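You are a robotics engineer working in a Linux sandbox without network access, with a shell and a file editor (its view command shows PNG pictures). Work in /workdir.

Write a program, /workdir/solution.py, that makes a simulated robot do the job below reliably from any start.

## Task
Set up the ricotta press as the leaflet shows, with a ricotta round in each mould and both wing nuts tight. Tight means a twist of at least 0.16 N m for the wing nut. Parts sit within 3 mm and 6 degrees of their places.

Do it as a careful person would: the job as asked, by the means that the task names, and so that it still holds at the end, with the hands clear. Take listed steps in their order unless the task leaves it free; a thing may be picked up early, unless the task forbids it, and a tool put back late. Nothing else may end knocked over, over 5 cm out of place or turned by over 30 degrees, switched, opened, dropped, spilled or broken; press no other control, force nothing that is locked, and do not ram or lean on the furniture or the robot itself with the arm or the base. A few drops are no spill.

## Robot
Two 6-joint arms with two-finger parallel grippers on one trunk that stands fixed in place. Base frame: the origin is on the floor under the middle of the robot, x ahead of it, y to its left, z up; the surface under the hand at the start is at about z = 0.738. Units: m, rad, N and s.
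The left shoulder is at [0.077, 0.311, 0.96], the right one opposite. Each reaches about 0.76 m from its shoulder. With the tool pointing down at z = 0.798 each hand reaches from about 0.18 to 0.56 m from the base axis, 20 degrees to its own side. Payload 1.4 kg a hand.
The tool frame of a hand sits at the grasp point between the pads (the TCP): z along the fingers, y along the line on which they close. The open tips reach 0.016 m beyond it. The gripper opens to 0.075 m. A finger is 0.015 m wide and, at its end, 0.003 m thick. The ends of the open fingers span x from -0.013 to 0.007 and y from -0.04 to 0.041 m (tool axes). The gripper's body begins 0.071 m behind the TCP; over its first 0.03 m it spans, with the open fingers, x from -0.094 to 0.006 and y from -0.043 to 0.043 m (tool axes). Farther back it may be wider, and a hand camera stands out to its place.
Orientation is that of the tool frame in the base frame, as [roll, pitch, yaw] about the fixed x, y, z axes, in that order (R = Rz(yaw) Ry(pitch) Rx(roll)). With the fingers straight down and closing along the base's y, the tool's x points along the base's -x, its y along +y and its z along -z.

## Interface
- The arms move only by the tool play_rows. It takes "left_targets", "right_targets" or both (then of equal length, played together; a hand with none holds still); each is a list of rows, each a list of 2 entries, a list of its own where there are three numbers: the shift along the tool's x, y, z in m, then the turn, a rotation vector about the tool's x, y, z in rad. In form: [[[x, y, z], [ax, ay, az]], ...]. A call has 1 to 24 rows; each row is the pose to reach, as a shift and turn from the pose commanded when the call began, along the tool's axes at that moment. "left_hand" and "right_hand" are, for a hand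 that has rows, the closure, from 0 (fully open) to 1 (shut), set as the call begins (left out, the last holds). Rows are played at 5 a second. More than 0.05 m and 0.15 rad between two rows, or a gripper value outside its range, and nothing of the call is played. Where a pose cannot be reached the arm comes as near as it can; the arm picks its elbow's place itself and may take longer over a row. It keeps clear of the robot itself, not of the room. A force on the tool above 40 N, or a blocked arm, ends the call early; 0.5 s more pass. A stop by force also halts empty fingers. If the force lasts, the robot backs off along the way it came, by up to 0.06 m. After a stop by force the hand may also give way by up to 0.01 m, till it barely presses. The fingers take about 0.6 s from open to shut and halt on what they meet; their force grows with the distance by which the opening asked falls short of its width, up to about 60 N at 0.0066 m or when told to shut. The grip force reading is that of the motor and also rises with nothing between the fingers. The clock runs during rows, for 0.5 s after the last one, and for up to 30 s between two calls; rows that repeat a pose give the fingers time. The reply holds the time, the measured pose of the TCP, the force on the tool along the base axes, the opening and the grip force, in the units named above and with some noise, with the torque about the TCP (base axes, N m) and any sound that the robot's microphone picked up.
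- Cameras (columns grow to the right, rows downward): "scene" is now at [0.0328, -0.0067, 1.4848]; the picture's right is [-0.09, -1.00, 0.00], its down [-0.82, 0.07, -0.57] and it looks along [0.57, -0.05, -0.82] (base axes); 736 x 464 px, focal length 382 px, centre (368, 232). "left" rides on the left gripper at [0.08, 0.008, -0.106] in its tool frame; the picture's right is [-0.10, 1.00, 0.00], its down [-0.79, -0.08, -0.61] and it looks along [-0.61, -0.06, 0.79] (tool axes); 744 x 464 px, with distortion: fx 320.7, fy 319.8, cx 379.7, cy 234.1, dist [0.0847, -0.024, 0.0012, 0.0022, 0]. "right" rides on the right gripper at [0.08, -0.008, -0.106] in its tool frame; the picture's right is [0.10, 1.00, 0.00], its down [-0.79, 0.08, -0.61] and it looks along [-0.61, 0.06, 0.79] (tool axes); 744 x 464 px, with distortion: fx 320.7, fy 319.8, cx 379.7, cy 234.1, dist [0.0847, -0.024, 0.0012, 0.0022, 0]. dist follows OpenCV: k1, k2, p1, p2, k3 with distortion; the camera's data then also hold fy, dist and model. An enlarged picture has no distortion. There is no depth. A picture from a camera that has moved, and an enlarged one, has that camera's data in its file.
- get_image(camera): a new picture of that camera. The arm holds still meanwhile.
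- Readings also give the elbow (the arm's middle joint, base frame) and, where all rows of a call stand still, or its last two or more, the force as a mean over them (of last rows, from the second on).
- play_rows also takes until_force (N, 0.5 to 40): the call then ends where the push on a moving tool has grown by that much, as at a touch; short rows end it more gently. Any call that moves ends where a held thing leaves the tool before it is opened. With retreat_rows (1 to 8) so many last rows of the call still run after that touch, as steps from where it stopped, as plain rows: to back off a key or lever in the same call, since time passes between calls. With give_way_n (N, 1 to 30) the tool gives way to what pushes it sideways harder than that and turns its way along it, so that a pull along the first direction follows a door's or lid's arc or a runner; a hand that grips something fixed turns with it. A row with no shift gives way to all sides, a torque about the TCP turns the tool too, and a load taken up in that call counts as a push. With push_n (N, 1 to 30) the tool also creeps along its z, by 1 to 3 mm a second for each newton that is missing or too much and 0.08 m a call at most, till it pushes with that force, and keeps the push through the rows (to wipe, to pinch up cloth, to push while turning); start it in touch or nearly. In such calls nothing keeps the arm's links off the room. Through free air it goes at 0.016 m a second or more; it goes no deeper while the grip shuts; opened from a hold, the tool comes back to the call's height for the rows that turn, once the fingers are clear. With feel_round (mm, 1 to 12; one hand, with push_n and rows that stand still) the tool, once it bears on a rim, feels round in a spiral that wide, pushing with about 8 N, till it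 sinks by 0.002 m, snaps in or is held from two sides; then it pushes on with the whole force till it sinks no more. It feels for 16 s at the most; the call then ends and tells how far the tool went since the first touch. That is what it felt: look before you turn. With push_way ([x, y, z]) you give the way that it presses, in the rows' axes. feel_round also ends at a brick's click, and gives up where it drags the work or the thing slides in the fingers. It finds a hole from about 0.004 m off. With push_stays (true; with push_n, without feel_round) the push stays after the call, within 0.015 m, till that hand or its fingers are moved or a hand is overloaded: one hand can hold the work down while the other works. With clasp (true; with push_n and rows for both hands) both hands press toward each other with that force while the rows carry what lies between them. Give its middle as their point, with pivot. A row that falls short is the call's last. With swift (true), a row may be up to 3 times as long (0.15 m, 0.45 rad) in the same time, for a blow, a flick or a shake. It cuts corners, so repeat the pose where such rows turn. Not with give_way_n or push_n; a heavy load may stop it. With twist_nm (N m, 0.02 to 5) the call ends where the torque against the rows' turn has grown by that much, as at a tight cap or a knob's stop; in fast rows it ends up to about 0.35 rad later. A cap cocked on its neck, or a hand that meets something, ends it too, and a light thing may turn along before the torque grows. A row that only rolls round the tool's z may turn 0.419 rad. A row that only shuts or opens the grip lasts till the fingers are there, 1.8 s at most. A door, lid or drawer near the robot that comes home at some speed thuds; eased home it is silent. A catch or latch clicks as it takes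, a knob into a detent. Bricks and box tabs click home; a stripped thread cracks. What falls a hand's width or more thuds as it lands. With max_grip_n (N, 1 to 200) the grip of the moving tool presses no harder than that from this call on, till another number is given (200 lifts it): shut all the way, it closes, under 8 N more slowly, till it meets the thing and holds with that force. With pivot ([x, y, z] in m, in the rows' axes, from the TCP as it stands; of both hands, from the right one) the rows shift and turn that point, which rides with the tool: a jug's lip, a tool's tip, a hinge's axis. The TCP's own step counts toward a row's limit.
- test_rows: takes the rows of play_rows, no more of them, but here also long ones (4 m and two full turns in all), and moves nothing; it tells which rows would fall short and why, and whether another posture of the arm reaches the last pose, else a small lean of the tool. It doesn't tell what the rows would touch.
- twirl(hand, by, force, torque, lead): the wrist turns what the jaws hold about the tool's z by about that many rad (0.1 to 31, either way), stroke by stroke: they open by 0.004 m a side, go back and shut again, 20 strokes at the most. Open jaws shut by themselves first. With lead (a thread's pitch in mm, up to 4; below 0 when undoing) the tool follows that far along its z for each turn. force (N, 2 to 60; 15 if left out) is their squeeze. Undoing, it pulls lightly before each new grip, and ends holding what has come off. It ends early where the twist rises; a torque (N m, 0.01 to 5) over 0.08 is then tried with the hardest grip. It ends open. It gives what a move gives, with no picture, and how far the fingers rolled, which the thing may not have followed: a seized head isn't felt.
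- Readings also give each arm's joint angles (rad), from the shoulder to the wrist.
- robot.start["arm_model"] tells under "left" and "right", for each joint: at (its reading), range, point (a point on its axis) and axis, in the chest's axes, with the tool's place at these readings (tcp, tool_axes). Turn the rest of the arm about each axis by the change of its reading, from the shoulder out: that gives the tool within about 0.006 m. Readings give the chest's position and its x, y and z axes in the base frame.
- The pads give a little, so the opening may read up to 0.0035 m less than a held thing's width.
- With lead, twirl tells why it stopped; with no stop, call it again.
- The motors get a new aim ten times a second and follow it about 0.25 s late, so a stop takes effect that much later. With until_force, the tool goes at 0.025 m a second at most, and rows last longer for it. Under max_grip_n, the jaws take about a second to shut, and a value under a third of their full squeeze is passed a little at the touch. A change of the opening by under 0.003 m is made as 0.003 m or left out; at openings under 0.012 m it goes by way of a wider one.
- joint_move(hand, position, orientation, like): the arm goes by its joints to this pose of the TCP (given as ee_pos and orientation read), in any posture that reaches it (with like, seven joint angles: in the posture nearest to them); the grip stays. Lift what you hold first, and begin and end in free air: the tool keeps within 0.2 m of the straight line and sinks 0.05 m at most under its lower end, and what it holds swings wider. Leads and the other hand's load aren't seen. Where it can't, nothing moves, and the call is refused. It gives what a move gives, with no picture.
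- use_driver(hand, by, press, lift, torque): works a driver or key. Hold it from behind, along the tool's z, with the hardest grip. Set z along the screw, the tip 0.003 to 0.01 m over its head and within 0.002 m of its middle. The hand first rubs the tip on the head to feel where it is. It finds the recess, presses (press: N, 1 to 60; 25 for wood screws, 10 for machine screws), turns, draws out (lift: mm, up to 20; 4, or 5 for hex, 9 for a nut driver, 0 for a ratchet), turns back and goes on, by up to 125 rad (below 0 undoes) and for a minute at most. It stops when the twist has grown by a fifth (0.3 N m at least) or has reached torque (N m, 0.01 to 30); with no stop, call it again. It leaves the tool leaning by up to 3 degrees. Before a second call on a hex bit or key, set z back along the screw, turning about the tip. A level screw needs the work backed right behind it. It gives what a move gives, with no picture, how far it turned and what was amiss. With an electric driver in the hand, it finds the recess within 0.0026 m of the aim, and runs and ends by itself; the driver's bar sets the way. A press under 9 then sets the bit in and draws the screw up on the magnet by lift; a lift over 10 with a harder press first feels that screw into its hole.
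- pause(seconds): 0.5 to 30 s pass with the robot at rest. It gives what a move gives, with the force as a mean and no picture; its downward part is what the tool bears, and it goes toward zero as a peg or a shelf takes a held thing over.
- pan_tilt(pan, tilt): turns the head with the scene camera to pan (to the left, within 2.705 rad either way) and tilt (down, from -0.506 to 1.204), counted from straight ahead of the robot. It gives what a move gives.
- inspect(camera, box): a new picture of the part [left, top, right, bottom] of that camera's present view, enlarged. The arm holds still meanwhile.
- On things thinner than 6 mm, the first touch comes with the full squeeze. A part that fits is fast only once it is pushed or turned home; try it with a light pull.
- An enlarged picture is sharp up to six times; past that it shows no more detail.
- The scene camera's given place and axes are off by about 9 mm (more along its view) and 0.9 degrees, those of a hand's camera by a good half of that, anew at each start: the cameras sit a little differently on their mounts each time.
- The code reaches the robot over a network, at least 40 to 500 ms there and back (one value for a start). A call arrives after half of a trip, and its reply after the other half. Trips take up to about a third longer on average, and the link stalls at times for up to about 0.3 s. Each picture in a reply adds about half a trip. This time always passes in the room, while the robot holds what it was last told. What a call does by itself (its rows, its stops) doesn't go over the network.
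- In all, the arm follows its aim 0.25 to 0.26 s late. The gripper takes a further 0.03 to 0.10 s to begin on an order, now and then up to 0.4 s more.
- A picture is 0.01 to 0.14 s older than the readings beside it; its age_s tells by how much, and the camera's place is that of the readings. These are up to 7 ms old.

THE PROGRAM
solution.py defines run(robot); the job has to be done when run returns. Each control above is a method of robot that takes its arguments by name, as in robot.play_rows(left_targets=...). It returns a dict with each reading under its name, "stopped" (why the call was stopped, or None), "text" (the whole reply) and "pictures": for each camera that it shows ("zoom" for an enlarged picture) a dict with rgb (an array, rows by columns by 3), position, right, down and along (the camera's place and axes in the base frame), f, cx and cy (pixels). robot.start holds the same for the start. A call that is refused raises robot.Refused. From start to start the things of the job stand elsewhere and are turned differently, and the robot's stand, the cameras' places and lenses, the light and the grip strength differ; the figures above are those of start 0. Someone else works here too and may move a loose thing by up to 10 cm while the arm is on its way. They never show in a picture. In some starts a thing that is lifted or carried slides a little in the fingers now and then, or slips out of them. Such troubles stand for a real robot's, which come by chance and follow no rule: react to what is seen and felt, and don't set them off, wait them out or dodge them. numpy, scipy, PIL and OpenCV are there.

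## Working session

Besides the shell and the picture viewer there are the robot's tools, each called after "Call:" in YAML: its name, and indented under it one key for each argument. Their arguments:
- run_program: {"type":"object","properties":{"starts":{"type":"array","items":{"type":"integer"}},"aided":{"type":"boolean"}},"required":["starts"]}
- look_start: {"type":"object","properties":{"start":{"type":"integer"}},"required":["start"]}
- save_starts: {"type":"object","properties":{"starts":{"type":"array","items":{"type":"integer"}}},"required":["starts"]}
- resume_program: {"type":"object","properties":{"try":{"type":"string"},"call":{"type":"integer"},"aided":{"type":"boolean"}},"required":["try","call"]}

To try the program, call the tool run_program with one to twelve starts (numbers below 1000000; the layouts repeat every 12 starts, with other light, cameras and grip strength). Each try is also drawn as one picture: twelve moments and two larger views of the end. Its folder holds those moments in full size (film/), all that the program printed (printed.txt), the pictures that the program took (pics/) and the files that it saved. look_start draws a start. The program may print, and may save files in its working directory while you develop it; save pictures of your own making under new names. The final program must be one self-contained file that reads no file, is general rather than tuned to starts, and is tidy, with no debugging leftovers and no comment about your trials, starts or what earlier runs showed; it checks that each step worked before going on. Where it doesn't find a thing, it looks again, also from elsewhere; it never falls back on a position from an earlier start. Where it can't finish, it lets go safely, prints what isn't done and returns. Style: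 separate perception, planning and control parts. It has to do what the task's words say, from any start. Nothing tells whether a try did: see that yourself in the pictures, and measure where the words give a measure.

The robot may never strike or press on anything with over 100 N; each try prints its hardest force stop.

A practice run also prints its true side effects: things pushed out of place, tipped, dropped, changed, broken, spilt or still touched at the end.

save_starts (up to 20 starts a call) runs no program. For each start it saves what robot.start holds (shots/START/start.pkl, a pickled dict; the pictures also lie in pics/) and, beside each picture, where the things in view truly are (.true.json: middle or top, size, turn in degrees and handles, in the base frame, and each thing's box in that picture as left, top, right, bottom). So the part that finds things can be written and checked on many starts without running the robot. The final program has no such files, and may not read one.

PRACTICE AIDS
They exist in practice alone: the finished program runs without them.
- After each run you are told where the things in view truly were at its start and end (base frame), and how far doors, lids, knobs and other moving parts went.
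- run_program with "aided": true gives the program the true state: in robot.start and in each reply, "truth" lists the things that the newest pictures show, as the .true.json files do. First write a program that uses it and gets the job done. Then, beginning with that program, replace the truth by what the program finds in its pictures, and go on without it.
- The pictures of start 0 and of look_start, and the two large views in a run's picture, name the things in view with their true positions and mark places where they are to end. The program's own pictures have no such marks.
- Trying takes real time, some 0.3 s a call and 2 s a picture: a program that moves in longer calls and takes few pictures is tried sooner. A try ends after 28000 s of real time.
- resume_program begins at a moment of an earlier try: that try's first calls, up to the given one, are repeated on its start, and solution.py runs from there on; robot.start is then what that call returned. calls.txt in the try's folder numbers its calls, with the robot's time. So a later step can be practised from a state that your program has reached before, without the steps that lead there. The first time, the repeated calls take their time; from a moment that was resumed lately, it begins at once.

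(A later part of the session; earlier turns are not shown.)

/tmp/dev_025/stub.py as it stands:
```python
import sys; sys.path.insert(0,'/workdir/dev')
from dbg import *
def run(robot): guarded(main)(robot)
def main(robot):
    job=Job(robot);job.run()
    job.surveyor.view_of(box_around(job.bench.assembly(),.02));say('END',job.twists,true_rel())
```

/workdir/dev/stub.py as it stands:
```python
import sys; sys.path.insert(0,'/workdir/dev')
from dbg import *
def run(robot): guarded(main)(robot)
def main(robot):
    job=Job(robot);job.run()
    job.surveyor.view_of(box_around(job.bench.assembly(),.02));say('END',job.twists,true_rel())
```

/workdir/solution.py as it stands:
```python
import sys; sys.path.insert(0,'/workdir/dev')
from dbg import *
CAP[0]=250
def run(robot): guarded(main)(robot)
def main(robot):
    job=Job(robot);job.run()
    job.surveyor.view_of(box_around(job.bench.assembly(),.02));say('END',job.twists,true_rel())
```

```bash
cd /workdir && cat dev/p4_shapes.py dev/p5_bench.py
```

```text
# ----------------------------------------------------------------------------
# Perception: the shapes of the parts.  Sizes are in millimetres at scale 1.
# ----------------------------------------------------------------------------
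RING_X, RING_TOP, ROD_X, ROD_TOP = 40.0, 35.5, 100.0, 174.6
HEIGHT = {"mould": 60.0, "round": 44.0, "follower": 50.0, "bar": 16.0, "spacer": 20.0, "nut": 12.0}
WIDTH = {"mould": 58.0, "round": 48.6, "follower": 22.0, "bar": 32.0, "spacer": 20.0, "nut": 18.0, "rod": 7.8}
WING = [(8.5, 12.3), (18, 21.5), (22.5, 16.6), (17.5, 6), (9, 2.5)]
TRAY_FLOOR, TRAY_RIM = 4 * MM, 12 * MM


def rectangle(x, y, z):
    return [(x, y, z), (-x, y, z), (-x, -y, z), (x, -y, z), (x, y, z)]


def scaled_shape(scale, circles=(), walls=(), lines=(), tubes=(), blocks=(), hulls=()):
    k = scale * MM
    solids = [Tube(*(k * np.array(tube))) for tube in tubes] + [block(*(k * np.array(b))) for b in blocks]
    solids += [hull_of(k * np.array(corners)) for corners in hulls]
    return Shape(k * np.array(circles), k * np.array(walls), [k * np.array(line) for line in lines], solids)


def part_shapes(scale):
    ends = (-1, 1)
    rings = [(29, 29.4), (29, 33.6), (33.8, 30), (33.8, 33.1), (35.5, 30.8), (35.5, 32.2)]
    wing = np.array(WING)
    wing_core = wing + 0.03 * (wing.mean(axis=0) - wing)
    return {
        "press": scaled_shape(
            scale, [(e * RING_X, z, r) for e in ends for z, r in rings],
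            lines=[[(e * x, y, 34.85) for x, y in ((12, b), (a, b), (a, -b), (12, -b))]
                   for e in ends for a, b in ((83.4, 51.9), (81.5, 49.3))],
            tubes=[(32.5, 0, 34.9, 30.6, e * RING_X) for e in ends], blocks=[((-120, -68, 0), (120, 68, 26))]),
        "rod": scaled_shape(
            scale, [(0, 0, 3.12)], [(0, 3.9, -24, -1.5)], tubes=[(3.8, -ROD_TOP, -1.2)]),
        "mould": scaled_shape(
            scale, [(0, 0, 28.1), (0, 1.1, 29), (0, 59.15, 29), (0, 60, 28.1), (0, 60, 26.65), (0, 59.1, 25.8)],
            [(0, 29, 3, 57)], tubes=[(28.85, 1.2, 59, 25.95), (27.8, 0.2, 3.6)]),
        "round": scaled_shape(
            scale, [(0, 2.85, 24.3), (0, 41.05, 24.3), (0, 44, 21.8)], [(0, 24.3, 4, 40)],
            tubes=[(24, 0, 40.9), (21.4, 0, 43.7)]),
        "follower": scaled_shape(
            scale, [(0, 1.0, 25.2), (0, 7.7, 25.2), (0, 9, 24.1), (0, 49, 11), (0, 50, 10.05)],
            [(0, 11, 12, 48), (0, 25.2, 1, 8)], tubes=[(25.05, 0, 7.6), (10.9, 0, 48.9)]),
        "bar": scaled_shape(
            scale, [(e * ROD_X, 16, 4.75) for e in ends],
            lines=[rectangle(116, 15.9, 0.2), rectangle(116, 15.9, 16)]
            + [[(x, y, 0), (x, y, 16)] for x in (-116, 116) for y in (-15.9, 15.9)],
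            blocks=[((-115.9, -15.8, 0.3), (115.9, 15.8, 15.9))]),
        "spacer": scaled_shape(
            scale, [(0, 0.7, 10), (0, 18.95, 10), (0, 20, 9), (0, 20, 5.5), (0, 18.95, 4.5)], [(0, 10, 1, 19)],
            tubes=[(9.9, 0, 18.85, 4.6), (8.8, 0, 19.8, 5.7)]),
        "nut": scaled_shape(
            scale, [(0, 0, 4.9), (0, 0.65, 9), (0, 11.15, 9), (0, 12, 8.2), (0, 12, 5.15), (0, 11.15, 4.35)],
            [(0, 9, 1.5, 10.5)],
            lines=[[(e * x, y, z) for x, z in wing] for e in ends for y in (-1.7, 1.7)]
            + [[(e * x, -1.6, z), (e * x, 1.6, z)] for e in ends for x, z in wing[1:4]],
            tubes=[(8.9, 0.8, 11.05, 4.45), (8, 0, 11.8, 5.3)],
            hulls=[[(e * x, y, z) for x, z in wing_core for y in (-1.6, 1.6)] for e in ends]),
    }


def tray_shape(x, y):
    """A tray of this half length and half width: its floor, then its rim."""
    rims = [block([-x, at, 0], [x, at + 0.008, TRAY_RIM]) for at in (-y, y - 0.008)]
    rims += [block([at, -y, 0], [at + 0.008, y, TRAY_RIM]) for at in (-x, x - 0.008)]
    return Shape(solids=[block([-x, -y, 0], [x, y, TRAY_FLOOR]), *rims])


def finger_shape(opening):
    """Both fingers as the hand's camera sees them, in the tool frame."""
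    edges = [[(6.3, 3.36, 13), (6.39, 7.65, -11.4), (6.56, 15.27, -30)], [(7, 0.2, 14.72), (7, 1.8, 14.72)],
             [(4, 0, 15.7), (-4.66, 0, 15.7), (-17.25, 0, 1.92), (-36.98, 1.38, -20)]]
    return Shape(lines=[[(x * MM, sign * (opening / 2 + y * MM), z * MM) for x, y, z in edge]
                        for sign in (-1, 1) for edge in edges])


def finger_screen(opening):
    """Solids a little larger than the fingers and the gripper's body: what they hide."""
    solids = [block([-0.094, -0.06, -0.1], [0.008, 0.06, -0.068])]
    for sign in (-1, 1):
        for heights in ((0.0168, 0.002, -0.0114), (-0.0114, -0.045, -0.068)):
            corners = []
            for z in heights:
                back, thick = finger_section(z)
                corners.append(grid([back - MM, 0.0078], sign * (opening / 2 + np.array([-0.5 * MM, thick + MM])), [z]))
            solids.append(hull_of(np.vstack(corners)))
    return Shape(solids=solids)

# ----------------------------------------------------------------------------
# Perception: what is where on the bench
# ----------------------------------------------------------------------------
ENDS = (-1, 1)
SEAT_X = {"mould": RING_X, "round": RING_X, "follower": RING_X, "bar": 0.0, "spacer": ROD_X, "nut": ROD_X}
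SEAT_Z = {"mould": 26.3, "round": 30.0, "follower": 74.0, "bar": 124.0, "spacer": 140.0, "nut": 160.0}
THREAD_PITCH = 1.3
WORK_AREA = np.array([[0.22, -0.62], [0.76, 0.62]])
TABLE_GUESS = 0.741


class Trouble(Exception):
    """A step has not gone as it should."""


class ChangeOfPlan(Trouble):
    """A part lies otherwise than was planned for; where everything is, is still known."""


class Bench:
    """The press, the parts and the trays, in the frame that the scene camera gives."""

    def __init__(self):
        self.table, self.scale, self.scale_doubt = TABLE_GUESS, 1.0, 0.025
        self.shapes = part_shapes(self.scale)
        self.press, self.trays, self.loose, self.seated = None, [], [], {}
        self.free_spots = []

    def size(self, millimetres):
        return millimetres * MM * self.scale

    def body(self, kind, pose):
        return Body(self.shapes[kind], pose, kind)

    def rod(self, end):
        return self.body("rod", self.press.pose @ shifted(end * self.size(ROD_X), 0, self.size(ROD_TOP)))

    def seat(self, kind, end):
        return self.press.pose @ shifted(end * self.size(SEAT_X[kind]), 0, self.size(SEAT_Z[kind]))

    def mouth(self, kind, end):
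        """The place where the foot of a part enters its seat."""
        if kind in ("round", "follower"):
            return self.seated["mould", end].place + self.size(HEIGHT["mould"]) * UP
        return apply(self.press.pose, self.size(np.array([end * SEAT_X[kind], 0, RING_TOP if kind == "mould" else ROD_TOP])))

    def assembly(self):
        return [self.press, *map(self.rod, ENDS), *self.seated.values()] if self.press else []

    def everything(self):
        return [*self.assembly(), *self.loose, *self.trays]

    def move_press(self, pose):
        motion = pose @ inverse(self.press.pose)
        for body in (self.press, *self.seated.values()):
            body.pose = motion @ body.pose

    def turn_nut(self, end, angle):
        """Note that a nut has turned, and so run along its thread."""
        nut = self.seated["nut", end]
        rise = max(self.size(THREAD_PITCH) * angle / (2 * np.pi), self.seat("nut", end)[2, 3] - nut.place[2])
        nut.pose = raised(nut.pose @ turned(2, angle), rise)

    def rescale(self, scale, eye):
        """Take the parts to be of another size, and so at another distance from the scene camera."""
        factor, self.scale, self.shapes = scale / self.scale, scale, part_shapes(scale)
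        self.table, self.scale_doubt = eye[2] + factor * (self.table - eye[2]), 0.005
        self.free_spots = [eye + factor * (spot - eye) for spot in self.free_spots]
        for body in (self.press, *self.seated.values(), *self.loose, *self.trays):
            body.pose = rigid(body.pose[:3, :3], eye + factor * (body.place - eye))
            body.shape = self.shapes.get(body.kind, body.shape)

    def open_seats(self, kind):
        return [end for end in ([0] if kind == "bar" else ENDS) if (kind, end) not in self.seated]

    def middle(self, part):
        return apply(part.pose, self.size(HEIGHT[part.kind]) / 2 * UP)

    def turned_over(self, part):
        return part.at(part.pose @ shifted(z=self.size(HEIGHT[part.kind])) @ turned(0, np.pi))

    def over_rim(self, points):
        """Whether any of these points lies over or in the rim of a tray."""
        points = np.column_stack([points[:, :2], np.full(len(points), self.table + TRAY_RIM - MM)])
        return any(tray.distance(points).min() < MM for tray in self.trays)

    def floor_at(self, place):
        """The height of the table, a tray or the press's base, whichever is under place."""
        point = np.array([[*place[:2], self.table + 2 * MM]])
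        if self.press.distance(point)[0] <= 0:
            return self.table + self.size(SEAT_Z["mould"])
        return self.table + TRAY_FLOOR * any(tray.distance(point)[0] <= 0 for tray in self.trays)

    def resting(self, part, place):
        """The part, turned as it is, with its middle over place and its lowest edge on the floor."""
        drop = part.points[:, 2].min() - self.floor_at(place)
        return part.at(shifted(*(place - self.middle(part))[:2], -drop) @ part.pose)

    def landed(self, part, view):
        """The part moved along the line of sight to where it rests on the press, a tray or the table."""
        middle = self.middle(part)
        for floor in self.table + np.array([self.size(SEAT_Z["mould"]), TRAY_FLOOR, 0]):
            place = view.on_level(view.project(middle), floor + middle[2] - part.points[:, 2].min())[0]
            if self.floor_at(place) > floor - MM:
                break
        return self.resting(part, place)

    def is_on_press(self, part):
        return self.floor_at(self.middle(part)) > self.table + TRAY_RIM

    def missing(self, kind):
        return len(self.open_seats(kind)) - sum(part.kind == kind for part in self.loose)


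class Camera:
    """Takes enlarged pictures of given points."""

    def __init__(self, link, name, picture):
        self.link, self.name, self.wide = link, name, View(picture)
        self.distortion = picture["dist"][:2] if "dist" in picture else (0.0, 0.0)

    def pixels(self, local):
        flat = np.clip(local[:, :2] / np.maximum(local[:, 2:], 0.02), -1.2, 1.2)
        squared = np.sum(flat ** 2, axis=1, keepdims=True)
        return self.wide.centre + self.wide.focal * flat * (
            1 + self.distortion[0] * squared + self.distortion[1] * squared ** 2)

    def enlarge(self, local):
        """A picture that takes in these points, given in the camera's own frame."""
        size = self.wide.size
        pixels = np.clip(self.pixels(local), 0, size)
        low, high = pixels.min(axis=0), pixels.max(axis=0)
        half = size / 2 * np.clip(np.max((high - low) / size), 0.2, 1.0)
        middle = np.clip((low + high) / 2, half, size - half)
        box = [float(edge) for edge in (*(middle - half), *(middle + half))]
        return View(self.link.call("inspect", camera=self.name, box=box)["pictures"]["zoom"])


def box_around(bodies, margin):
    """Corner points of the room that the bodies' edges take up, with a margin."""
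    corners = []
    for body in bodies:
        points = body.shape.points
        corners.append(apply(body.pose, grid(*zip(points.min(axis=0) - margin, points.max(axis=0) + margin))))
    return np.vstack(corners)


def tile(middle, half):
    return middle + grid([-half, half], [-half, half], [0, 0.05])


class Surveyor:
    """Finds the press and the trays with the scene camera."""

    def __init__(self, link, bench, pan, tilt):
        self.bench = bench
        link.call("pan_tilt", pan=pan, tilt=tilt)
        self.camera = Camera(link, "scene", link.call("get_image", camera="scene")["pictures"]["scene"])
        self.eye = self.camera.wide.eye

    def view_of(self, points):
        return self.camera.enlarge(apply(inverse(self.camera.wide.pose), points))

    def find_press(self, scales):
        """Sweep the middle of the table for the drip tray; its size in the picture gives the scale."""
        bench, found = self.bench, []
        for y in (0.0, 0.2, -0.2):
            middle = np.array([0.48, y, bench.table])
            view, shapes = self.view_of(tile(middle, 0.27)), {part_shapes(s)["press"]: s for s in scales}
            for body in sweep(view, shapes, bench.size(34.5), middle, 0.3, np.arange(0, 180, 5) * DEG, 3, shrink=3):
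                fit = refine([view], [body], body.pose, [0.02, 0.02, 0.03, 0.01, 0.01, 0.05])
                found.append((fit.score, shapes[body.shape], fit.motion @ body.pose))
            score, scale, pose = max(found, key=lambda entry: entry[0])
            if score > 0.42:
                factor = (self.eye[2] - bench.table) / (self.eye[2] - pose[2, 3])
                return upright(self.eye + factor * (pose[:3, 3] - self.eye), yaw_of(pose)), scale * factor
        return None

    def survey_press(self):
        """Find the press; tells whether it is seen."""
        bench = self.bench
        found = not bench.seated and self.find_press([bench.scale] if bench.press else np.linspace(0.9, 1.1, 6))
        if found:
            pose, scale = found
            if not bench.press:
                bench.scale, bench.shapes = scale, part_shapes(scale)
            bench.press = bench.body("press", pose)
        return bool(found or bench.press and self.follow_press())

    def follow_press(self):
        """Find the press again, with what is on it, near where it was."""
        bench = self.bench
        for spread, turns in ((0.008, [0]), (0.05, np.arange(-60, 61, 4) * DEG)):
            view = self.view_of(box_around(bench.assembly(), 0.02 + 2 * spread))
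            fit = search([view], bench.assembly(), bench.press.pose,
                         [spread, spread, 0.004, 0.01, 0.01, 5 * spread], turns=turns)
            if fit.score > 0.36:
                pose = fit.motion @ bench.press.pose
                place = view.on_level(view.project(pose[:3, 3]), bench.table)[0]
                bench.move_press(upright(place, yaw_of(pose)))
                return True
        return False

    def survey_trays(self):
        """The trays are the large blue patches."""
        bench = self.bench
        middle = np.array([0.5, 0.0, bench.table + TRAY_RIM])
        view = self.view_of(grid(*WORK_AREA.T, [bench.table]))
        top = view.from_above(middle, 0.66, cell=2 * MM)
        red, _, blue = cv2.GaussianBlur(top.rgb.astype(np.float32), (0, 0), 1).transpose(2, 0, 1)
        blueness = (blue - red) / (blue + red + 10)
        middle_rows = blueness[len(blue) * 2 // 5:len(blue) * 3 // 5]
        mask = np.uint8(blueness > np.percentile(middle_rows, 92) - 0.1)
        mask = cv2.morphologyEx(mask, cv2.MORPH_OPEN, np.ones((3, 3)))
        bench.trays, beside = [], np.ones_like(mask)
        for contour in cv2.findContours(mask, cv2.RETR_EXTERNAL, cv2.CHAIN_APPROX_SIMPLE)[0]:
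            box = cv2.boxPoints(cv2.minAreaRect(contour))
            corners = top.on_level(box, middle[2])
            long, wide = sorted((corners[1] - corners[0], corners[2] - corners[1]), key=norm, reverse=True)
            if 0.2 < norm(long) < 0.45 and 0.09 < norm(wide) < 0.3:
                pose = upright([*corners.mean(axis=0)[:2], bench.table], np.arctan2(long[1], long[0]))
                bench.trays.append(Body(tray_shape(norm(long) / 2, norm(wide) / 2), pose, "tray"))
                cv2.fillConvexPoly(beside, box.astype(np.int32), 0)
        bench.free_spots = self.find_free_spots(top, mask > beside, beside)

    @staticmethod
    def find_free_spots(top, bare_tray, beside):
        """Places in the view from above with nothing but bare tray, or bare table near a tray, around them."""
        def inset(mask):
            return cv2.distanceTransform(np.uint8(mask), cv2.DIST_L2, 3) / top.focal

        away = inset(beside)
        around = (away > 0.01) & (away < 0.06)
        if not around.any():
            return []
        colour = np.log(cv2.blur(top.rgb.astype(np.float32), (5, 5)) + 10)
        table = np.linalg.norm(colour - np.median(colour[around], axis=0), axis=2) < 0.45
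        free = (inset(table & (away > 0)) > 0.045) & (away < 0.1) | (inset(bare_tray) > 0.036)
        return top.on_level(10 * np.argwhere(free[::10, ::10])[:, ::-1], top.eye[2] - 1)


class PartFinder:
    """Finds loose parts in the pictures that view_of takes: first roughly in tiles, then close up."""

    EDGE_HEIGHT = {"mould": 60, "round": 43, "bar": 16, "follower": 8, "spacer": 20, "nut": 12}
    LEAST_SCORE = {"mould": 0.36, "round": 0.36, "bar": 0.4, "follower": 0.3, "spacer": 0.39, "nut": 0.28}
    LEANS = {"mould": (0, 15, 90, 180), "round": (0, 15, 90), "bar": (0, 15), "follower": (0, 20, 105),
             "spacer": (0, 90), "nut": (0, 20, 90)}

    def __init__(self, bench, view_of, middles, half, colours):
        self.bench, self.view_of, self.half, self.colours = bench, view_of, half, colours
        self.tiles = [(view_of(tile(middle, half)), middle) for middle in middles]

    def find(self, kind, number, fallen=False):
        """Add up to so many parts of a kind to the bench's loose ones."""
        bench, tried, found = self.bench, [], []
        guess = self.guess_fallen if fallen else self.guess_standing
        guesses = [each for view, middle in self.tiles if number > 0 for each in guess(view, middle, kind)]
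        for _, place in sorted(guesses, key=lambda entry: -entry[0]):
            if len(tried) < number + 4 and (fallen or len(found) < number) and self.is_vacant(place, tried):
                score, part, colour = self.identify(kind, place)
                tried.append(part)
                if score > self.LEAST_SCORE[kind] and self.is_vacant(bench.middle(part), [each for _, each in found]):
                    found.append((score, part))
                    self.colours.setdefault(kind, colour)
        bench.loose += [part for _, part in sorted(found, key=lambda entry: -entry[0])[:number]]

    def is_vacant(self, place, more=()):
        return all(body.distance(place[None])[0] > 0.004 for body in [*self.bench.assembly(), *self.bench.loose, *more])

    def fitted(self, view, part, blurs):
        """The part laid onto the picture's edges and then on the floor; with its score and the evidence for it."""
        bench, others = self.bench, [*self.bench.assembly(), *self.bench.loose]
        lean = 1e-4 + 0.03 * np.sin(lean_of(part.pose)) + 0.24 * abs(np.sin(2 * lean_of(part.pose)))
        fit = refine([view], [part], rigid(None, bench.middle(part)), [0.004, 0.004, 0.003, lean, lean, 0.15],
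                     others, blurs=blurs)
        part = part.at(fit.motion @ part.pose)
        score, evidence = view.support_for(part, others, 0.4)
        if part.kind in self.colours and part.kind != "nut":
            score -= 0.6 * max(norm(view.colour_of(part) - self.colours[part.kind]) - 0.45, 0)
        return score, evidence, bench.landed(part, view)

    def guess_standing(self, view, middle, kind):
        bench, guesses = self.bench, []
        yaws = np.arange(0, 180, 3) * DEG if kind == "bar" else [0]
        height = bench.size(self.EDGE_HEIGHT[kind])
        for body in sweep(view, [bench.shapes[kind]], height, middle, self.half + 0.01, yaws, 8):
            for yaw in np.arange(0, 180, 15) * DEG if kind == "nut" else [0]:
                part = bench.body(kind, body.pose @ turned(2, yaw))
                if self.is_vacant(bench.middle(part)):
                    guesses.append((self.fitted(view, part, (2, 1.5, 1.2))[0], bench.middle(part)))
        return guesses

    def guess_fallen(self, view, middle, kind):
        maps = view.edge_maps(2, ignored=[*self.bench.assembly(), *self.bench.loose])
        seeds = [seed for place in middle + self.half * grid([-0.58, 0, 0.58], [-0.5, 0, 0.5], [0])
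                 for seed in self.seeds(view, maps, kind, place, 0.36 * self.half)[:4]]
        fits = [self.fitted(view, part, (3, 2, 1.5, 1.2)) for part in seeds]
        return [(score, self.bench.middle(part)) for score, _, part in fits]

    def seeds(self, view, maps, kind, place, radius):
        """A part in all the ways that it may rest, each at its likeliest spot near place; the likeliest first."""
        bench, seeds = self.bench, []
        reach = int(radius * view.focal / norm(place - view.eye) / 2)
        for lean in self.LEANS[kind]:
            step = 4 if kind == "bar" else 15 if kind == "nut" or 45 < lean < 135 else 60 if lean % 180 else 360
            rolls = [-16, 0, 16] if (kind, lean) == ("nut", 90) else [0]
            for yaw, pitch, roll in grid(np.arange(0, 360, step), [lean], rolls) * DEG:
                part = bench.resting(bench.body(kind, turned(2, yaw) @ turned(0, pitch) @ turned(2, roll)), place)
                middle, (_, pixels, normals) = bench.middle(part), view.outline([part], spacing=4)
                if len(pixels) > 20:
                    score, cell = peaks_of(correlate(maps, pixels, normals, 2, reach), 1)[0]
                    spot = view.on_level(view.project(middle) + 2 * (cell - reach), middle[2])[0]
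                    seeds.append((score, part.at(rigid(None, spot - middle) @ part.pose)))
        return [bench.landed(part, view) for _, part in sorted(seeds, key=lambda seed: -seed[0])]

    def identify(self, kind, place):
        """How well a part of this kind is seen close up at place, and how it rests there."""
        half = 0.13 if kind == "bar" else 0.05
        view = self.view_of(place + grid([-half, half], [-half, half], [0]))
        seeds = self.seeds(view, view.edge_maps(2), kind, place, 0.015)
        standing = [part for part in seeds if lean_of(part.pose) < 0.01] or [self.bench.body(kind, upright(place))]
        fits = [self.fitted(view, part, (4, 2, 1.5, 1.2)) for part in standing[:3] + seeds[:8]]
        score, _, part = max(fits, key=lambda fit: fit[1] * (1.25 if lean_of(fit[2].pose) < 0.01 else 1))
        return score, part, view.colour_of(part)
```

```bash
cd /workdir && cp dev/stub.py solution.py && (time python3 dev/falltest.py) 2>&1 | tail -60
```

```text
120 t 13 missed [('spacer', 0), ('nut', 0)]
122 t 19 missed []
121 t 34 missed []
123 t 24 missed []
124 t 25 missed [('nut', 59)]
mould TRUE 0.67[0.2](90/90) 0.61[0.0] 0.60[0.5](90/90) 0.57[0.0] 0.56[0.0] 0.50[0.0](91/90) 0.49[0.5](90/90) 0.49[0.0] 0.48[0.0] 0.40[0.6](89/90) 0.24[0.0](89/0)
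mould false 0.35[0.4] 0.18[0.6] 0.17[0.4] 0.16[0.2] 0.16[0.1] 0.13[0.5] 0.13[0.3] 0.04[0.6] -0.05[0.7]f
round TRUE 0.70[0.1] 0.69[0.0] 0.68[0.0] 0.67[0.0] 0.61[0.0] 0.60[0.0] 0.59[0.1] 0.55[0.1](90/90) 0.54[0.0](89/90) 0.53[0.2]
round false 0.04[0.8]f -0.03[1.0]f
follower TRUE 0.58[0.0] 0.55[0.2] 0.52[0.0] 0.51[0.2](1/0) 0.50[0.0] 0.47[0.0](94/94) 0.35[0.0](22/26) 0.32[0.0](107/114)
follower false 0.25[1.0]r 0.25[0.2] 0.24[0.3] 0.23[0.3] 0.22[0.3] 0.22[0.0]s 0.20[0.4] 0.18[0.0] 0.16[0.4] 0.16[0.3] 0.16[0.2] 0.15[0.0] 0.13[0.7] 0.13[0.0]
bar TRUE 0.67[0.0](0/180) 0.67[0.0] 0.66[0.0](3/5) 0.63[0.0](22/158) 0.63[0.0]
bar false 
spacer TRUE 0.64[0.0] 0.62[0.0] 0.57[0.0](89/90) 0.57[0.0] 0.54[0.0] 0.51[0.0] 0.50[0.0](0/90) 0.50[0.0](0/90) 0.50[0.0](0/90) 0.50[0.0](0/90) 0.50[0.0](0/90) 0.47[0.3](90/90) 0.46[0.0](90/90) 0.45[0.0](0/90)
spacer false 0.31[0.0] 0.26[0.7] 0.26[0.6] 0.25[0.0] 0.23[0.6] 0.23[0.0]n 0.22[0.0]n 0.21[0.7] 0.20[0.2] 0.17[0.7] 0.17[0.3] 0.17[0.1] 0.13[0.1] -0.98[2.5]n
nut TRUE 0.54[0.1] 0.54[0.0] 0.53[0.0] 0.48[0.0] 0.45[0.2](91/90) 0.44[0.0] 0.44[0.0] 0.15[0.3](93/59)
nut false 0.53[1.0]s 0.26[0.3] 0.25[0.4] 0.25[0.4] 0.25[0.4] 0.25[0.4] 0.24[0.3] 0.21[0.4] 0.19[0.5] 0.19[0.5] 0.19[0.5] 0.18[0.2] 0.17[0.7] 0.17[0.4]

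real	0m59.804s
user	1m54.907s
sys	0m1.001s
```

Call:
run_program:
  starts: [182,183,184,185,186,187,188,189,190,191,192,193]
  aided: true

```text
start 182: the program ran to its end; ended at 1891 s after 1000 calls; force stops 0; side effects: none; picture: runs/030_start182/film.png
truly, at the start (base frame, m): press base middle [0.535, -0.015, 0.839], turned 149.0 degrees; cheese mould middle [0.667, 0.278, 0.782], turned -110.0 degrees; ricotta round middle [0.573, 0.313, 0.773], turned -110.0 degrees; wooden follower middle [0.479, 0.348, 0.776], turned -110.0 degrees; rod spacer middle [0.558, -0.307, 0.76], turned -86.0 degrees; cheese mould middle [0.637, 0.197, 0.782], turned -110.0 degrees; ricotta round middle [0.543, 0.232, 0.773], turned -110.0 degrees; wooden follower middle [0.449, 0.267, 0.776], turned -110.0 degrees; rod spacer middle [0.622, -0.302, 0.76], turned -86.0 degrees; pressing bar middle [0.518, -0.242, 0.758], turned 4.0 degrees; wing nut middle [0.488, -0.311, 0.761], turned -86.0 degrees; wing nut middle [0.424, -0.316, 0.761], turned -86.0 degrees; press bar tray middle [0.521, -0.278, 0.752], turned -86.0 degrees; curd tray middle [0.558, 0.273, 0.752], turned -110.0 degrees
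truly, at the end (base frame, m): press base middle [0.412, -0.018, 0.839], turned 90.0 degrees; cheese mould middle [0.404, -0.06, 0.805], turned -173.0 degrees; ricotta round middle [0.403, -0.058, 0.801], turned -155.0 degrees; wooden follower middle [0.405, -0.059, 0.851], turned -173.0 degrees; rod spacer middle [0.404, -0.123, 0.905], turned -59.0 degrees; cheese mould middle [0.405, 0.025, 0.805], turned -81.0 degrees; ricotta round middle [0.406, 0.025, 0.801], turned -142.0 degrees; wooden follower middle [0.405, 0.025, 0.851], turned -150.0 degrees; rod spacer middle [0.404, 0.089, 0.905], turned -35.0 degrees; pressing bar middle [0.404, -0.017, 0.886], turned 90.0 degrees; wing nut middle [0.405, 0.088, 0.928], turned -168.0 degrees; wing nut middle [0.404, -0.124, 0.928], turned 170.0 degrees
Done: the press is set up; twists on the nuts 0.42 and 0.30 N m.

start 183: the program ran to its end; ended at 1671 s after 903 calls; force stops 0; side effects: none; picture: runs/030_start183/film.png
truly, at the start (base frame, m): press base middle [0.453, 0.01, 0.836], turned 71.0 degrees; cheese mould middle [0.581, 0.341, 0.778], turned -103.0 degrees; ricotta round middle [0.491, 0.362, 0.77], turned -103.0 degrees; wooden follower middle [0.401, 0.382, 0.773], turned -103.0 degrees; rod spacer middle [0.474, -0.283, 0.757], turned -102.0 degrees; cheese mould middle [0.562, 0.254, 0.778], turned -103.0 degrees; ricotta round middle [0.471, 0.274, 0.77], turned -103.0 degrees; wooden follower middle [0.381, 0.295, 0.773], turned -103.0 degrees; pressing bar middle [0.451, -0.214, 0.755], turned -12.0 degrees; wing nut middle [0.401, -0.267, 0.758], turned -102.0 degrees; wing nut middle [0.333, -0.252, 0.758], turned -102.0 degrees; press bar tray middle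 [0.444, -0.247, 0.748], turned -102.0 degrees; curd tray middle [0.481, 0.318, 0.748], turned -103.0 degrees
truly, at the end (base frame, m): press base middle [0.396, 0.007, 0.836], turned 95.0 degrees; cheese mould middle [0.393, -0.036, 0.802], turned -141.0 degrees; ricotta round middle [0.384, 0.05, 0.798], turned -153.0 degrees; wooden follower middle [0.394, -0.036, 0.848], turned -169.0 degrees; rod spacer middle [0.398, -0.099, 0.903], turned -59.0 degrees; cheese mould middle [0.385, 0.05, 0.802], turned -154.0 degrees; ricotta round middle [0.394, -0.037, 0.798], turned 174.0 degrees; wooden follower middle [0.386, 0.049, 0.848], turned -140.0 degrees; rod spacer middle [0.38, 0.113, 0.903], turned -29.0 degrees; pressing bar middle [0.39, 0.007, 0.883], turned 95.0 degrees; wing nut middle [0.398, -0.1, 0.926], turned 50.0 degrees; wing nut middle [0.38, 0.113, 0.926], turned -36.0 degrees; curd tray middle [0.481, 0.318, 0.748], turned -103.0 degrees; press bar tray middle [0.444, -0.247, 0.748], turned -102.0 degrees
Trouble: the spacer is not where it was.
Done: the press is set up; twists on the nuts 0.30 and 0.34 N m.

start 184: the program ran to its end; ended at 1959 s after 992 calls; force stops 0; side effects: none; picture: runs/030_start184/film.png
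truly, at the start (base frame, m): press base middle [0.509, 0.125, 0.836], turned -51.0 degrees; cheese mould middle [0.58, 0.46, 0.783], turned -99.0 degrees; ricotta round middle [0.49, 0.475, 0.774], turned -99.0 degrees; wooden follower middle [0.4, 0.489, 0.777], turned -99.0 degrees; rod spacer middle [0.579, -0.171, 0.762], turned -84.0 degrees; cheese mould middle [0.564, 0.367, 0.783], turned -99.0 degrees; ricotta round middle [0.475, 0.382, 0.774], turned -99.0 degrees; wooden follower middle [0.385, 0.397, 0.777], turned -99.0 degrees; rod spacer middle [0.647, -0.164, 0.762], turned -84.0 degrees; pressing bar middle [0.536, -0.107, 0.76], turned 6.0 degrees; wing nut middle [0.505, -0.178, 0.763], turned -84.0 degrees; wing nut middle [0.437, -0.185, 0.763], turned -84.0 degrees; curd tray middle [0.482, 0.428, 0.754], turned -99.0 degrees; press bar tray middle [0.539, -0.143, 0.754], turned -84.0 degrees
truly, at the end (base frame, m): press base middle [0.388, 0.073, 0.836], turned -85.0 degrees; cheese mould middle [0.399, 0.033, 0.805], turned -134.0 degrees; ricotta round middle [0.392, 0.113, 0.801], turned -139.0 degrees; wooden follower middle [0.399, 0.034, 0.848], turned -98.0 degrees; rod spacer middle [0.386, 0.173, 0.899], turned -63.0 degrees; cheese mould middle [0.392, 0.114, 0.805], turned 133.0 degrees; ricotta round middle [0.399, 0.034, 0.801], turned -77.0 degrees; wooden follower middle [0.392, 0.113, 0.848], turned -144.0 degrees; rod spacer middle [0.404, -0.027, 0.899], turned -75.0 degrees; pressing bar middle [0.395, 0.074, 0.881], turned 95.0 degrees; wing nut middle [0.404, -0.027, 0.921], turned -78.0 degrees; wing nut middle [0.386, 0.174, 0.921], turned -60.0 degrees; curd tray middle [0.482, 0.428, 0.754], turned -99.0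 degrees
Trouble: the hand meets something on the way to the spacer's seat.
Done: the press is set up; twists on the nuts 0.38 and 0.33 N m.

start 185: the program ran to its end; ended at 2256 s after 993 calls; force stops 0; side effects: none; picture: runs/030_start185/film.png
truly, at the start (base frame, m): press base middle [0.471, 0.001, 0.816], turned 20.0 degrees; cheese mould middle [0.628, 0.295, 0.765], turned -90.0 degrees; ricotta round middle [0.536, 0.295, 0.757], turned -90.0 degrees; wooden follower middle [0.445, 0.294, 0.76], turned -90.0 degrees; rod spacer middle [0.502, -0.299, 0.746], turned -90.0 degrees; cheese mould middle [0.628, 0.196, 0.765], turned -90.0 degrees; ricotta round middle [0.536, 0.196, 0.757], turned -90.0 degrees; wooden follower middle [0.445, 0.196, 0.76], turned -90.0 degrees; rod spacer middle [0.567, -0.298, 0.746], turned -90.0 degrees; pressing bar middle [0.466, -0.237, 0.744], turned 0.0 degrees; wing nut middle [0.432, -0.299, 0.747], turned -90.0 degrees; wing nut middle [0.367, -0.299, 0.747], turned -90.0 degrees; curd tray middle [0.536, 0.245, 0.738], turned -90.0 degrees; press bar tray middle [0.467, -0.27, 0.738], turned -90.0 degrees
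truly, at the end (base frame, m): press base middle [0.39, -0.012, 0.816], turned 80.0 degrees; cheese mould middle [0.389, 0.027, 0.786], turned -63.0 degrees; ricotta round middle [0.378, -0.049, 0.782], turned 65.0 degrees; wooden follower middle [0.39, 0.027, 0.827], turned -138.0 degrees; rod spacer middle [0.366, -0.105, 0.876], turned -64.0 degrees; cheese mould middle [0.377, -0.049, 0.786], turned 168.0 degrees; ricotta round middle [0.388, 0.028, 0.782], turned -138.0 degrees; wooden follower middle [0.376, -0.048, 0.827], turned -18.0 degrees; rod spacer middle [0.399, 0.084, 0.876], turned -36.0 degrees; pressing bar middle [0.382, -0.01, 0.859], turned 80.0 degrees; wing nut middle [0.367, -0.105, 0.897], turned 81.0 degrees; wing nut middle [0.4, 0.084, 0.897], turned -44.0 degrees; press bar tray middle [0.466, -0.27, 0.738], turned -90.0 degrees
Trouble: the fingers did not close on the bar.
Done: the press is set up; twists on the nuts 0.30 and 0.31 N m.

start 186: the program ran to its end; ended at 1772 s after 994 calls; force stops 0; side effects: none; picture: runs/030_start186/film.png
truly, at the start (base frame, m): press base middle [0.493, -0.075, 0.827], turned -102.0 degrees; cheese mould middle [0.623, 0.221, 0.771], turned -94.0 degrees; ricotta round middle [0.528, 0.228, 0.763], turned -94.0 degrees; wooden follower middle [0.433, 0.234, 0.766], turned -94.0 degrees; rod spacer middle [0.505, -0.389, 0.75], turned -92.0 degrees; cheese mould middle [0.616, 0.129, 0.771], turned -94.0 degrees; ricotta round middle [0.521, 0.135, 0.763], turned -94.0 degrees; wooden follower middle [0.426, 0.142, 0.766], turned -94.0 degrees; rod spacer middle [0.569, -0.391, 0.75], turned -92.0 degrees; pressing bar middle [0.473, -0.326, 0.748],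 turned -2.0 degrees; wing nut middle [0.436, -0.386, 0.751], turned -92.0 degrees; wing nut middle [0.372, -0.384, 0.751], turned -92.0 degrees; press bar tray middle [0.472, -0.359, 0.742], turned -92.0 degrees; curd tray middle [0.525, 0.182, 0.742], turned -94.0 degrees
truly, at the end (base frame, m): press base middle [0.382, -0.068, 0.827], turned -92.0 degrees; cheese mould middle [0.392, -0.026, 0.794], turned -23.0 degrees; wooden follower middle [0.393, -0.026, 0.839], turned -124.0 degrees; rod spacer middle [0.386, -0.173, 0.893], turned -112.0 degrees; cheese mould middle [0.388, -0.11, 0.794], turned -153.0 degrees; ricotta round middle [0.388, -0.108, 0.79], turned -152.0 degrees; wooden follower middle [0.388, -0.11, 0.839], turned -138.0 degrees; rod spacer middle [0.393, 0.037, 0.893], turned -17.0 degrees; pressing bar middle [0.39, -0.068, 0.874], turned 88.0 degrees; wing nut middle [0.386, -0.173, 0.916], turned -102.0 degrees; wing nut middle [0.393, 0.037, 0.916], turned -47.0 degrees; press bar tray middle [0.472, -0.358, 0.742], turned -92.0 degrees
Done: the press is set up; twists on the nuts 0.33 and 0.31 N m.

start 187: the program ran to its end; ended at 1885 s after 1046 calls; force stops 0; side effects: none; picture: runs/030_start187/film.png
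truly, at the start (base frame, m): press base middle [0.447, -0.099, 0.825], turned 166.0 degrees; cheese mould middle [0.572, 0.218, 0.768], turned -92.0 degrees; ricotta round middle [0.477, 0.221, 0.76], turned -92.0 degrees; wooden follower middle [0.383, 0.225, 0.763], turned -92.0 degrees; rod spacer middle [0.456, -0.381, 0.747], turned -90.0 degrees; cheese mould middle [0.569, 0.13, 0.768], turned -92.0 degrees; ricotta round middle [0.474, 0.134, 0.76], turned -92.0 degrees; wooden follower middle [0.38, 0.137, 0.763], turned -92.0 degrees; rod spacer middle [0.523, -0.381, 0.747], turned -90.0 degrees; pressing bar middle [0.42, -0.313, 0.745], turned 0.0 degrees; wing nut middle [0.384, -0.381, 0.748], turned -90.0 degrees; wing nut middle [0.317, -0.382, 0.748], turned -90.0 degrees; curd tray middle [0.476, 0.177, 0.738], turned -92.0 degrees; press bar tray middle [0.42, -0.35, 0.739], turned -90.0 degrees
truly, at the end (base frame, m): press base middle [0.323, -0.064, 0.825], turned -100.0 degrees; cheese mould middle [0.337, -0.024, 0.792], turned -149.0 degrees; ricotta round middle [0.325, -0.108, 0.787], turned -57.0 degrees; wooden follower middle [0.339, -0.025, 0.837], turned -127.0 degrees; rod spacer middle [0.35, 0.038, 0.891], turned -26.0 degrees; cheese mould middle [0.323, -0.107, 0.792], turned 145.0 degrees; ricotta round middle [0.336, -0.025, 0.787], turned -128.0 degrees; wooden follower middle [0.324, -0.106, 0.837], turned -94.0 degrees; rod spacer middle [0.311, -0.169, 0.891], turned -46.0 degrees; pressing bar middle [0.33, -0.065, 0.872], turned 80.0 degrees; wing nut middle [0.311, -0.169, 0.914], turned 92.0 degrees; wing nut middle [0.349, 0.039, 0.914], turned 113.0 degrees; press bar tray middle [0.42, -0.35, 0.739], turned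 -90.0 degrees
Trouble: the left arm stopped in row 8 (left hand): the held thing left the tool; the commanded pose is now the measured one.
Done: the press is set up; twists on the nuts 0.30 and 0.36 N m.

start 188: the program ran to its end; ended at 2168 s after 987 calls; force stops 0; side effects: none; picture: runs/030_start188/film.png
truly, at the start (base frame, m): press base middle [0.488, -0.076, 0.839], turned 92.0 degrees; cheese mould middle [0.613, 0.244, 0.782], turned -95.0 degrees; ricotta round middle [0.521, 0.251, 0.774], turned -95.0 degrees; wooden follower middle [0.429, 0.258, 0.777], turned -95.0 degrees; rod spacer middle [0.484, -0.383, 0.762], turned -86.0 degrees; cheese mould middle [0.605, 0.147, 0.782], turned -95.0 degrees; ricotta round middle [0.513, 0.154, 0.774], turned -95.0 degrees; wooden follower middle [0.421, 0.161, 0.777], turned -95.0 degrees; rod spacer middle [0.549, -0.378, 0.762], turned -86.0 degrees; pressing bar middle [0.444, -0.324, 0.76], turned 4.0 degrees; wing nut middle [0.414, -0.388, 0.763], turned -86.0 degrees; wing nut middle [0.349, -0.392, 0.763], turned -86.0 degrees; curd tray middle [0.517, 0.202, 0.753], turned -95.0 degrees; press bar tray middle [0.447, -0.357, 0.753], turned -86.0 degrees
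truly, at the end (base frame, m): press base middle [0.387, -0.047, 0.839], turned 85.0 degrees; cheese mould middle [0.383, -0.004, 0.806], turned -161.0 degrees; wooden follower middle [0.377, -0.089, 0.851], turned -160.0 degrees; rod spacer middle [0.389, 0.058, 0.904], turned -24.0 degrees; cheese mould middle [0.376, -0.088, 0.806], turned -155.0 degrees; ricotta round middle [0.377, -0.089, 0.801], turned -139.0 degrees; wooden follower middle [0.383, -0.003, 0.851], turned -163.0 degrees; rod spacer middle [0.372, -0.151, 0.904], turned 127.0 degrees; pressing bar middle [0.38, -0.046, 0.885], turned 86.0 degrees; wing nut middle [0.371, -0.151, 0.927], turned -82.0 degrees; wing nut middle [0.388, 0.059, 0.927], turned -64.0 degrees; press bar tray middle [0.446, -0.357, 0.753], turned -86.0 degrees
Done: the press is set up; twists on the nuts 0.33 and 0.33 N m.

start 189: the program ran to its end; ended at 1657 s after 918 calls; force stops 0; side effects: none; picture: runs/030_start189/film.png
truly, at the start (base frame, m): press base middle [0.482, -0.056, 0.842], turned -96.0 degrees; cheese mould middle [0.574, 0.279, 0.785], turned -91.0 degrees; ricotta round middle [0.475, 0.282, 0.777], turned -91.0 degrees; wooden follower middle [0.376, 0.284, 0.78], turned -91.0 degrees; rod spacer middle [0.509, -0.331, 0.764], turned -98.0 degrees; cheese mould middle [0.572, 0.187, 0.785], turned -91.0 degrees; ricotta round middle [0.473, 0.189, 0.777], turned -91.0 degrees; wooden follower middle [0.374, 0.191, 0.78], turned -91.0 degrees; rod spacer middle [0.572, -0.34, 0.764], turned -98.0 degrees; pressing bar middle [0.483, -0.263, 0.762], turned -8.0 degrees; wing nut middle [0.44, -0.322, 0.765], turned -98.0 degrees; wing nut middle [0.376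, -0.313, 0.765], turned -98.0 degrees; press bar tray middle [0.478, -0.297, 0.756], turned -98.0 degrees; curd tray middle [0.474, 0.235, 0.755], turned -91.0 degrees
truly, at the end (base frame, m): press base middle [0.384, -0.013, 0.842], turned -91.0 degrees; cheese mould middle [0.393, 0.028, 0.809], turned -154.0 degrees; ricotta round middle [0.395, 0.028, 0.805], turned -133.0 degrees; wooden follower middle [0.392, -0.056, 0.854], turned -162.0 degrees; rod spacer middle [0.394, 0.092, 0.908], turned -49.0 degrees; cheese mould middle [0.392, -0.056, 0.809], turned -155.0 degrees; ricotta round middle [0.391, -0.056, 0.805], turned -163.0 degrees; wooden follower middle [0.394, 0.028, 0.854], turned -117.0 degrees; rod spacer middle [0.39, -0.118, 0.908], turned -70.0 degrees; pressing bar middle [0.392, -0.013, 0.889], turned 89.0 degrees; wing nut middle [0.39, -0.119, 0.931], turned 73.0 degrees; wing nut middle [0.394, 0.092, 0.931], turned 99.0 degrees; press bar tray middle [0.478, -0.297, 0.756], turned -98.0 degrees; curd tray middle [0.474, 0.235, 0.755], turned -91.0 degrees
Done: the press is set up; twists on the nuts 0.35 and 0.34 N m.

start 190: the program ran to its end; ended at 1948 s after 916 calls; force stops 0; side effects: none; picture: runs/030_start190/film.png
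truly, at the start (base frame, m): press base middle [0.471, 0.014, 0.818], turned -62.0 degrees; cheese mould middle [0.525, 0.372, 0.766], turned -86.0 degrees; ricotta round middle [0.434, 0.366, 0.758], turned -86.0 degrees; wooden follower middle [0.343, 0.359, 0.761], turned -86.0 degrees; rod spacer middle [0.522, -0.281, 0.746], turned -89.0 degrees; cheese mould middle [0.532, 0.276, 0.766], turned -86.0 degrees; ricotta round middle [0.441, 0.27, 0.758], turned -86.0 degrees; wooden follower middle [0.35, 0.263, 0.761], turned -86.0 degrees; rod spacer middle [0.59, -0.279, 0.746], turned -89.0 degrees; pressing bar middle [0.483, -0.217, 0.744], turned 1.0 degrees; wing nut middle [0.448, -0.282, 0.747], turned -89.0 degrees; wing nut middle [0.379, -0.284, 0.747], turned -89.0 degrees; curd tray middle [0.438, 0.318, 0.739], turned -86.0 degrees; press bar tray middle [0.484, -0.252, 0.738], turned -89.0 degrees
truly, at the end (base frame, m): press base middle [0.401, 0.002, 0.818], turned -96.0 degrees; cheese mould middle [0.405, -0.038, 0.787], turned -95.0 degrees; ricotta round middle [0.403, -0.037, 0.783], turned -161.0 degrees; wooden follower middle [0.412, 0.041, 0.829], turned -140.0 degrees; rod spacer middle [0.398, -0.095, 0.879], turned -55.0 degrees; cheese mould middle [0.412, 0.041, 0.787], turned 72.0 degrees; ricotta round middle [0.413, 0.041, 0.783], turned -125.0 degrees; wooden follower middle [0.405, -0.038, 0.829], turned -132.0 degrees; rod spacer middle [0.418, 0.1, 0.879], turned -38.0 degrees; pressing bar middle [0.409, 0.002, 0.862], turned 84.0 degrees; wing nut middle [0.418, 0.099, 0.901], turned 95.0 degrees; wing nut middle [0.398, -0.096, 0.901], turned 78.0 degrees; curd tray middle [0.438, 0.318, 0.739], turned -86.0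 degrees; press bar tray middle [0.483, -0.252, 0.738], turned -89.0 degrees
Done: the press is set up; twists on the nuts 0.33 and 0.31 N m.

start 191: the program ran to its end; ended at 2032 s after 1082 calls; force stops 0; side effects: none; picture: runs/030_start191/film.png
truly, at the start (base frame, m): press base middle [0.566, -0.177, 0.833], turned -102.0 degrees; cheese mould middle [0.608, 0.149, 0.775], turned -107.0 degrees; ricotta round middle [0.516, 0.177, 0.766], turned -107.0 degrees; wooden follower middle [0.424, 0.205, 0.769], turned -107.0 degrees; rod spacer middle [0.485, -0.447, 0.753], turned -94.0 degrees; cheese mould middle [0.583, 0.065, 0.775], turned -107.0 degrees; ricotta round middle [0.491, 0.093, 0.766], turned -107.0 degrees; wooden follower middle [0.399, 0.12, 0.769], turned -107.0 degrees; rod spacer middle [0.545, -0.452, 0.753], turned -94.0 degrees; pressing bar middle [0.458, -0.38, 0.751], turned -4.0 degrees; wing nut middle [0.42, -0.442, 0.754], turned -94.0 degrees; wing nut middle [0.36, -0.438, 0.754], turned -94.0 degrees; press bar tray middle [0.455, -0.415, 0.744], turned -94.0 degrees
truly, at the end (base frame, m): press base middle [0.358, -0.099, 0.833], turned -95.0 degrees; cheese mould middle [0.362, -0.143, 0.799], turned -130.0 degrees; ricotta round middle [0.36, -0.142, 0.795], turned -173.0 degrees; wooden follower middle [0.369, -0.057, 0.845], turned -141.0 degrees; rod spacer middle [0.356, -0.207, 0.9], turned -64.0 degrees; cheese mould middle [0.37, -0.056, 0.799], turned -79.0 degrees; ricotta round middle [0.371, -0.056, 0.795], turned -128.0 degrees; wooden follower middle [0.362, -0.143, 0.845], turned -98.0 degrees; rod spacer middle [0.375, 0.008, 0.9], turned -36.0 degrees;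 pressing bar middle [0.366, -0.099, 0.881], turned 85.0 degrees; wing nut middle [0.356, -0.207, 0.923], turned -175.0 degrees; wing nut middle [0.375, 0.007, 0.923], turned -147.0 degrees; press bar tray middle [0.459, -0.414, 0.744], turned -94.0 degrees
Done: the press is set up; twists on the nuts 0.34 and 0.30 N m.

start 192: the program ran to its end; ended at 1870 s after 917 calls; force stops 0; side effects: none; picture: runs/030_start192/film.png
truly, at the start (base frame, m): press base middle [0.494, -0.077, 0.819], turned 61.0 degrees; cheese mould middle [0.64, 0.278, 0.77], turned -85.0 degrees; ricotta round middle [0.544, 0.269, 0.762], turned -85.0 degrees; wooden follower middle [0.447, 0.26, 0.765], turned -85.0 degrees; rod spacer middle [0.513, -0.392, 0.751], turned -99.0 degrees; cheese mould middle [0.648, 0.193, 0.77], turned -85.0 degrees; ricotta round middle [0.552, 0.184, 0.762], turned -85.0 degrees; wooden follower middle [0.455, 0.175, 0.765], turned -85.0 degrees; rod spacer middle [0.576, -0.402, 0.751], turned -99.0 degrees; pressing bar middle [0.489, -0.321, 0.75], turned -9.0 degrees; wing nut middle [0.445, -0.381, 0.752], turned -99.0 degrees; wing nut middle [0.381, -0.371, 0.752], turned -99.0 degrees; press bar tray middle [0.483, -0.357, 0.744], turned -99.0 degrees; curd tray middle [0.548, 0.227, 0.744], turned -85.0 degrees
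truly, at the end (base frame, m): press base middle [0.403, -0.032, 0.819], turned 89.0 degrees; cheese mould middle [0.398, 0.006, 0.79], turned -42.0 degrees; wooden follower middle [0.398, 0.005, 0.829], turned -125.0 degrees; rod spacer middle [0.395, -0.123, 0.876], turned -98.0 degrees; cheese mould middle [0.396, -0.069, 0.79], turned -177.0 degrees; ricotta round middle [0.399, 0.005, 0.786], turned -125.0 degrees; wooden follower middle [0.396, -0.069, 0.829], turned -141.0 degrees; rod spacer middle [0.398, 0.06, 0.876], turned -32.0 degrees; pressing bar middle [0.397, -0.031, 0.86], turned 89.0 degrees; wing nut middle [0.395, -0.124, 0.896], turned -178.0 degrees; wing nut middle [0.398, 0.061, 0.896], turned -167.0 degrees; press bar tray middle [0.486, -0.356, 0.744], turned -99.0 degrees
Done: the press is set up; twists on the nuts 0.30 and 0.42 N m.

start 193: the program ran to its end; ended at 2208 s after 993 calls; force stops 0; side effects: none; picture: runs/030_start193/film.png
truly, at the start (base frame, m): press base middle [0.501, 0.029, 0.833], turned -78.0 degrees; cheese mould middle [0.606, 0.34, 0.777], turned -90.0 degrees; ricotta round middle [0.507, 0.34, 0.768], turned -90.0 degrees; wooden follower middle [0.408, 0.34, 0.772], turned -90.0 degrees; rod spacer middle [0.499, -0.281, 0.755], turned -106.0 degrees; cheese mould middle [0.606, 0.247, 0.777], turned -90.0 degrees; ricotta round middle [0.507, 0.247, 0.768], turned -90.0 degrees; wooden follower middle [0.408, 0.247, 0.772], turned -90.0 degrees; rod spacer middle [0.563, -0.299, 0.755], turned -106.0 degrees; pressing bar middle [0.481, -0.21, 0.753], turned -16.0 degrees; wing nut middle [0.43, -0.261, 0.757], turned -106.0 degrees; wing nut middle [0.366,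 -0.242, 0.757], turned -106.0 degrees; curd tray middle [0.507, 0.293, 0.747], turned -90.0 degrees; press bar tray middle [0.472, -0.243, 0.747], turned -106.0 degrees
truly, at the end (base frame, m): press base middle [0.357, 0.014, 0.833], turned -92.0 degrees; cheese mould middle [0.364, -0.029, 0.8], turned -159.0 degrees; ricotta round middle [0.368, 0.056, 0.796], turned -133.0 degrees; wooden follower middle [0.366, 0.056, 0.845], turned -142.0 degrees; rod spacer middle [0.361, -0.091, 0.899], turned -78.0 degrees; cheese mould middle [0.366, 0.056, 0.8], turned -45.0 degrees; ricotta round middle [0.363, -0.03, 0.796], turned -178.0 degrees; wooden follower middle [0.364, -0.028, 0.845], turned -60.0 degrees; rod spacer middle [0.368, 0.119, 0.899], turned -11.0 degrees; pressing bar middle [0.364, 0.015, 0.88], turned 88.0 degrees; wing nut middle [0.361, -0.091, 0.922], turned -19.0 degrees; wing nut middle [0.367, 0.119, 0.922], turned 15.0 degrees; curd tray middle [0.507, 0.293, 0.747], turned -90.0 degrees; press bar tray middle [0.472, -0.243, 0.747], turned -106.0 degrees
Done: the press is set up; twists on the nuts 0.30 and 0.42 N m.
```

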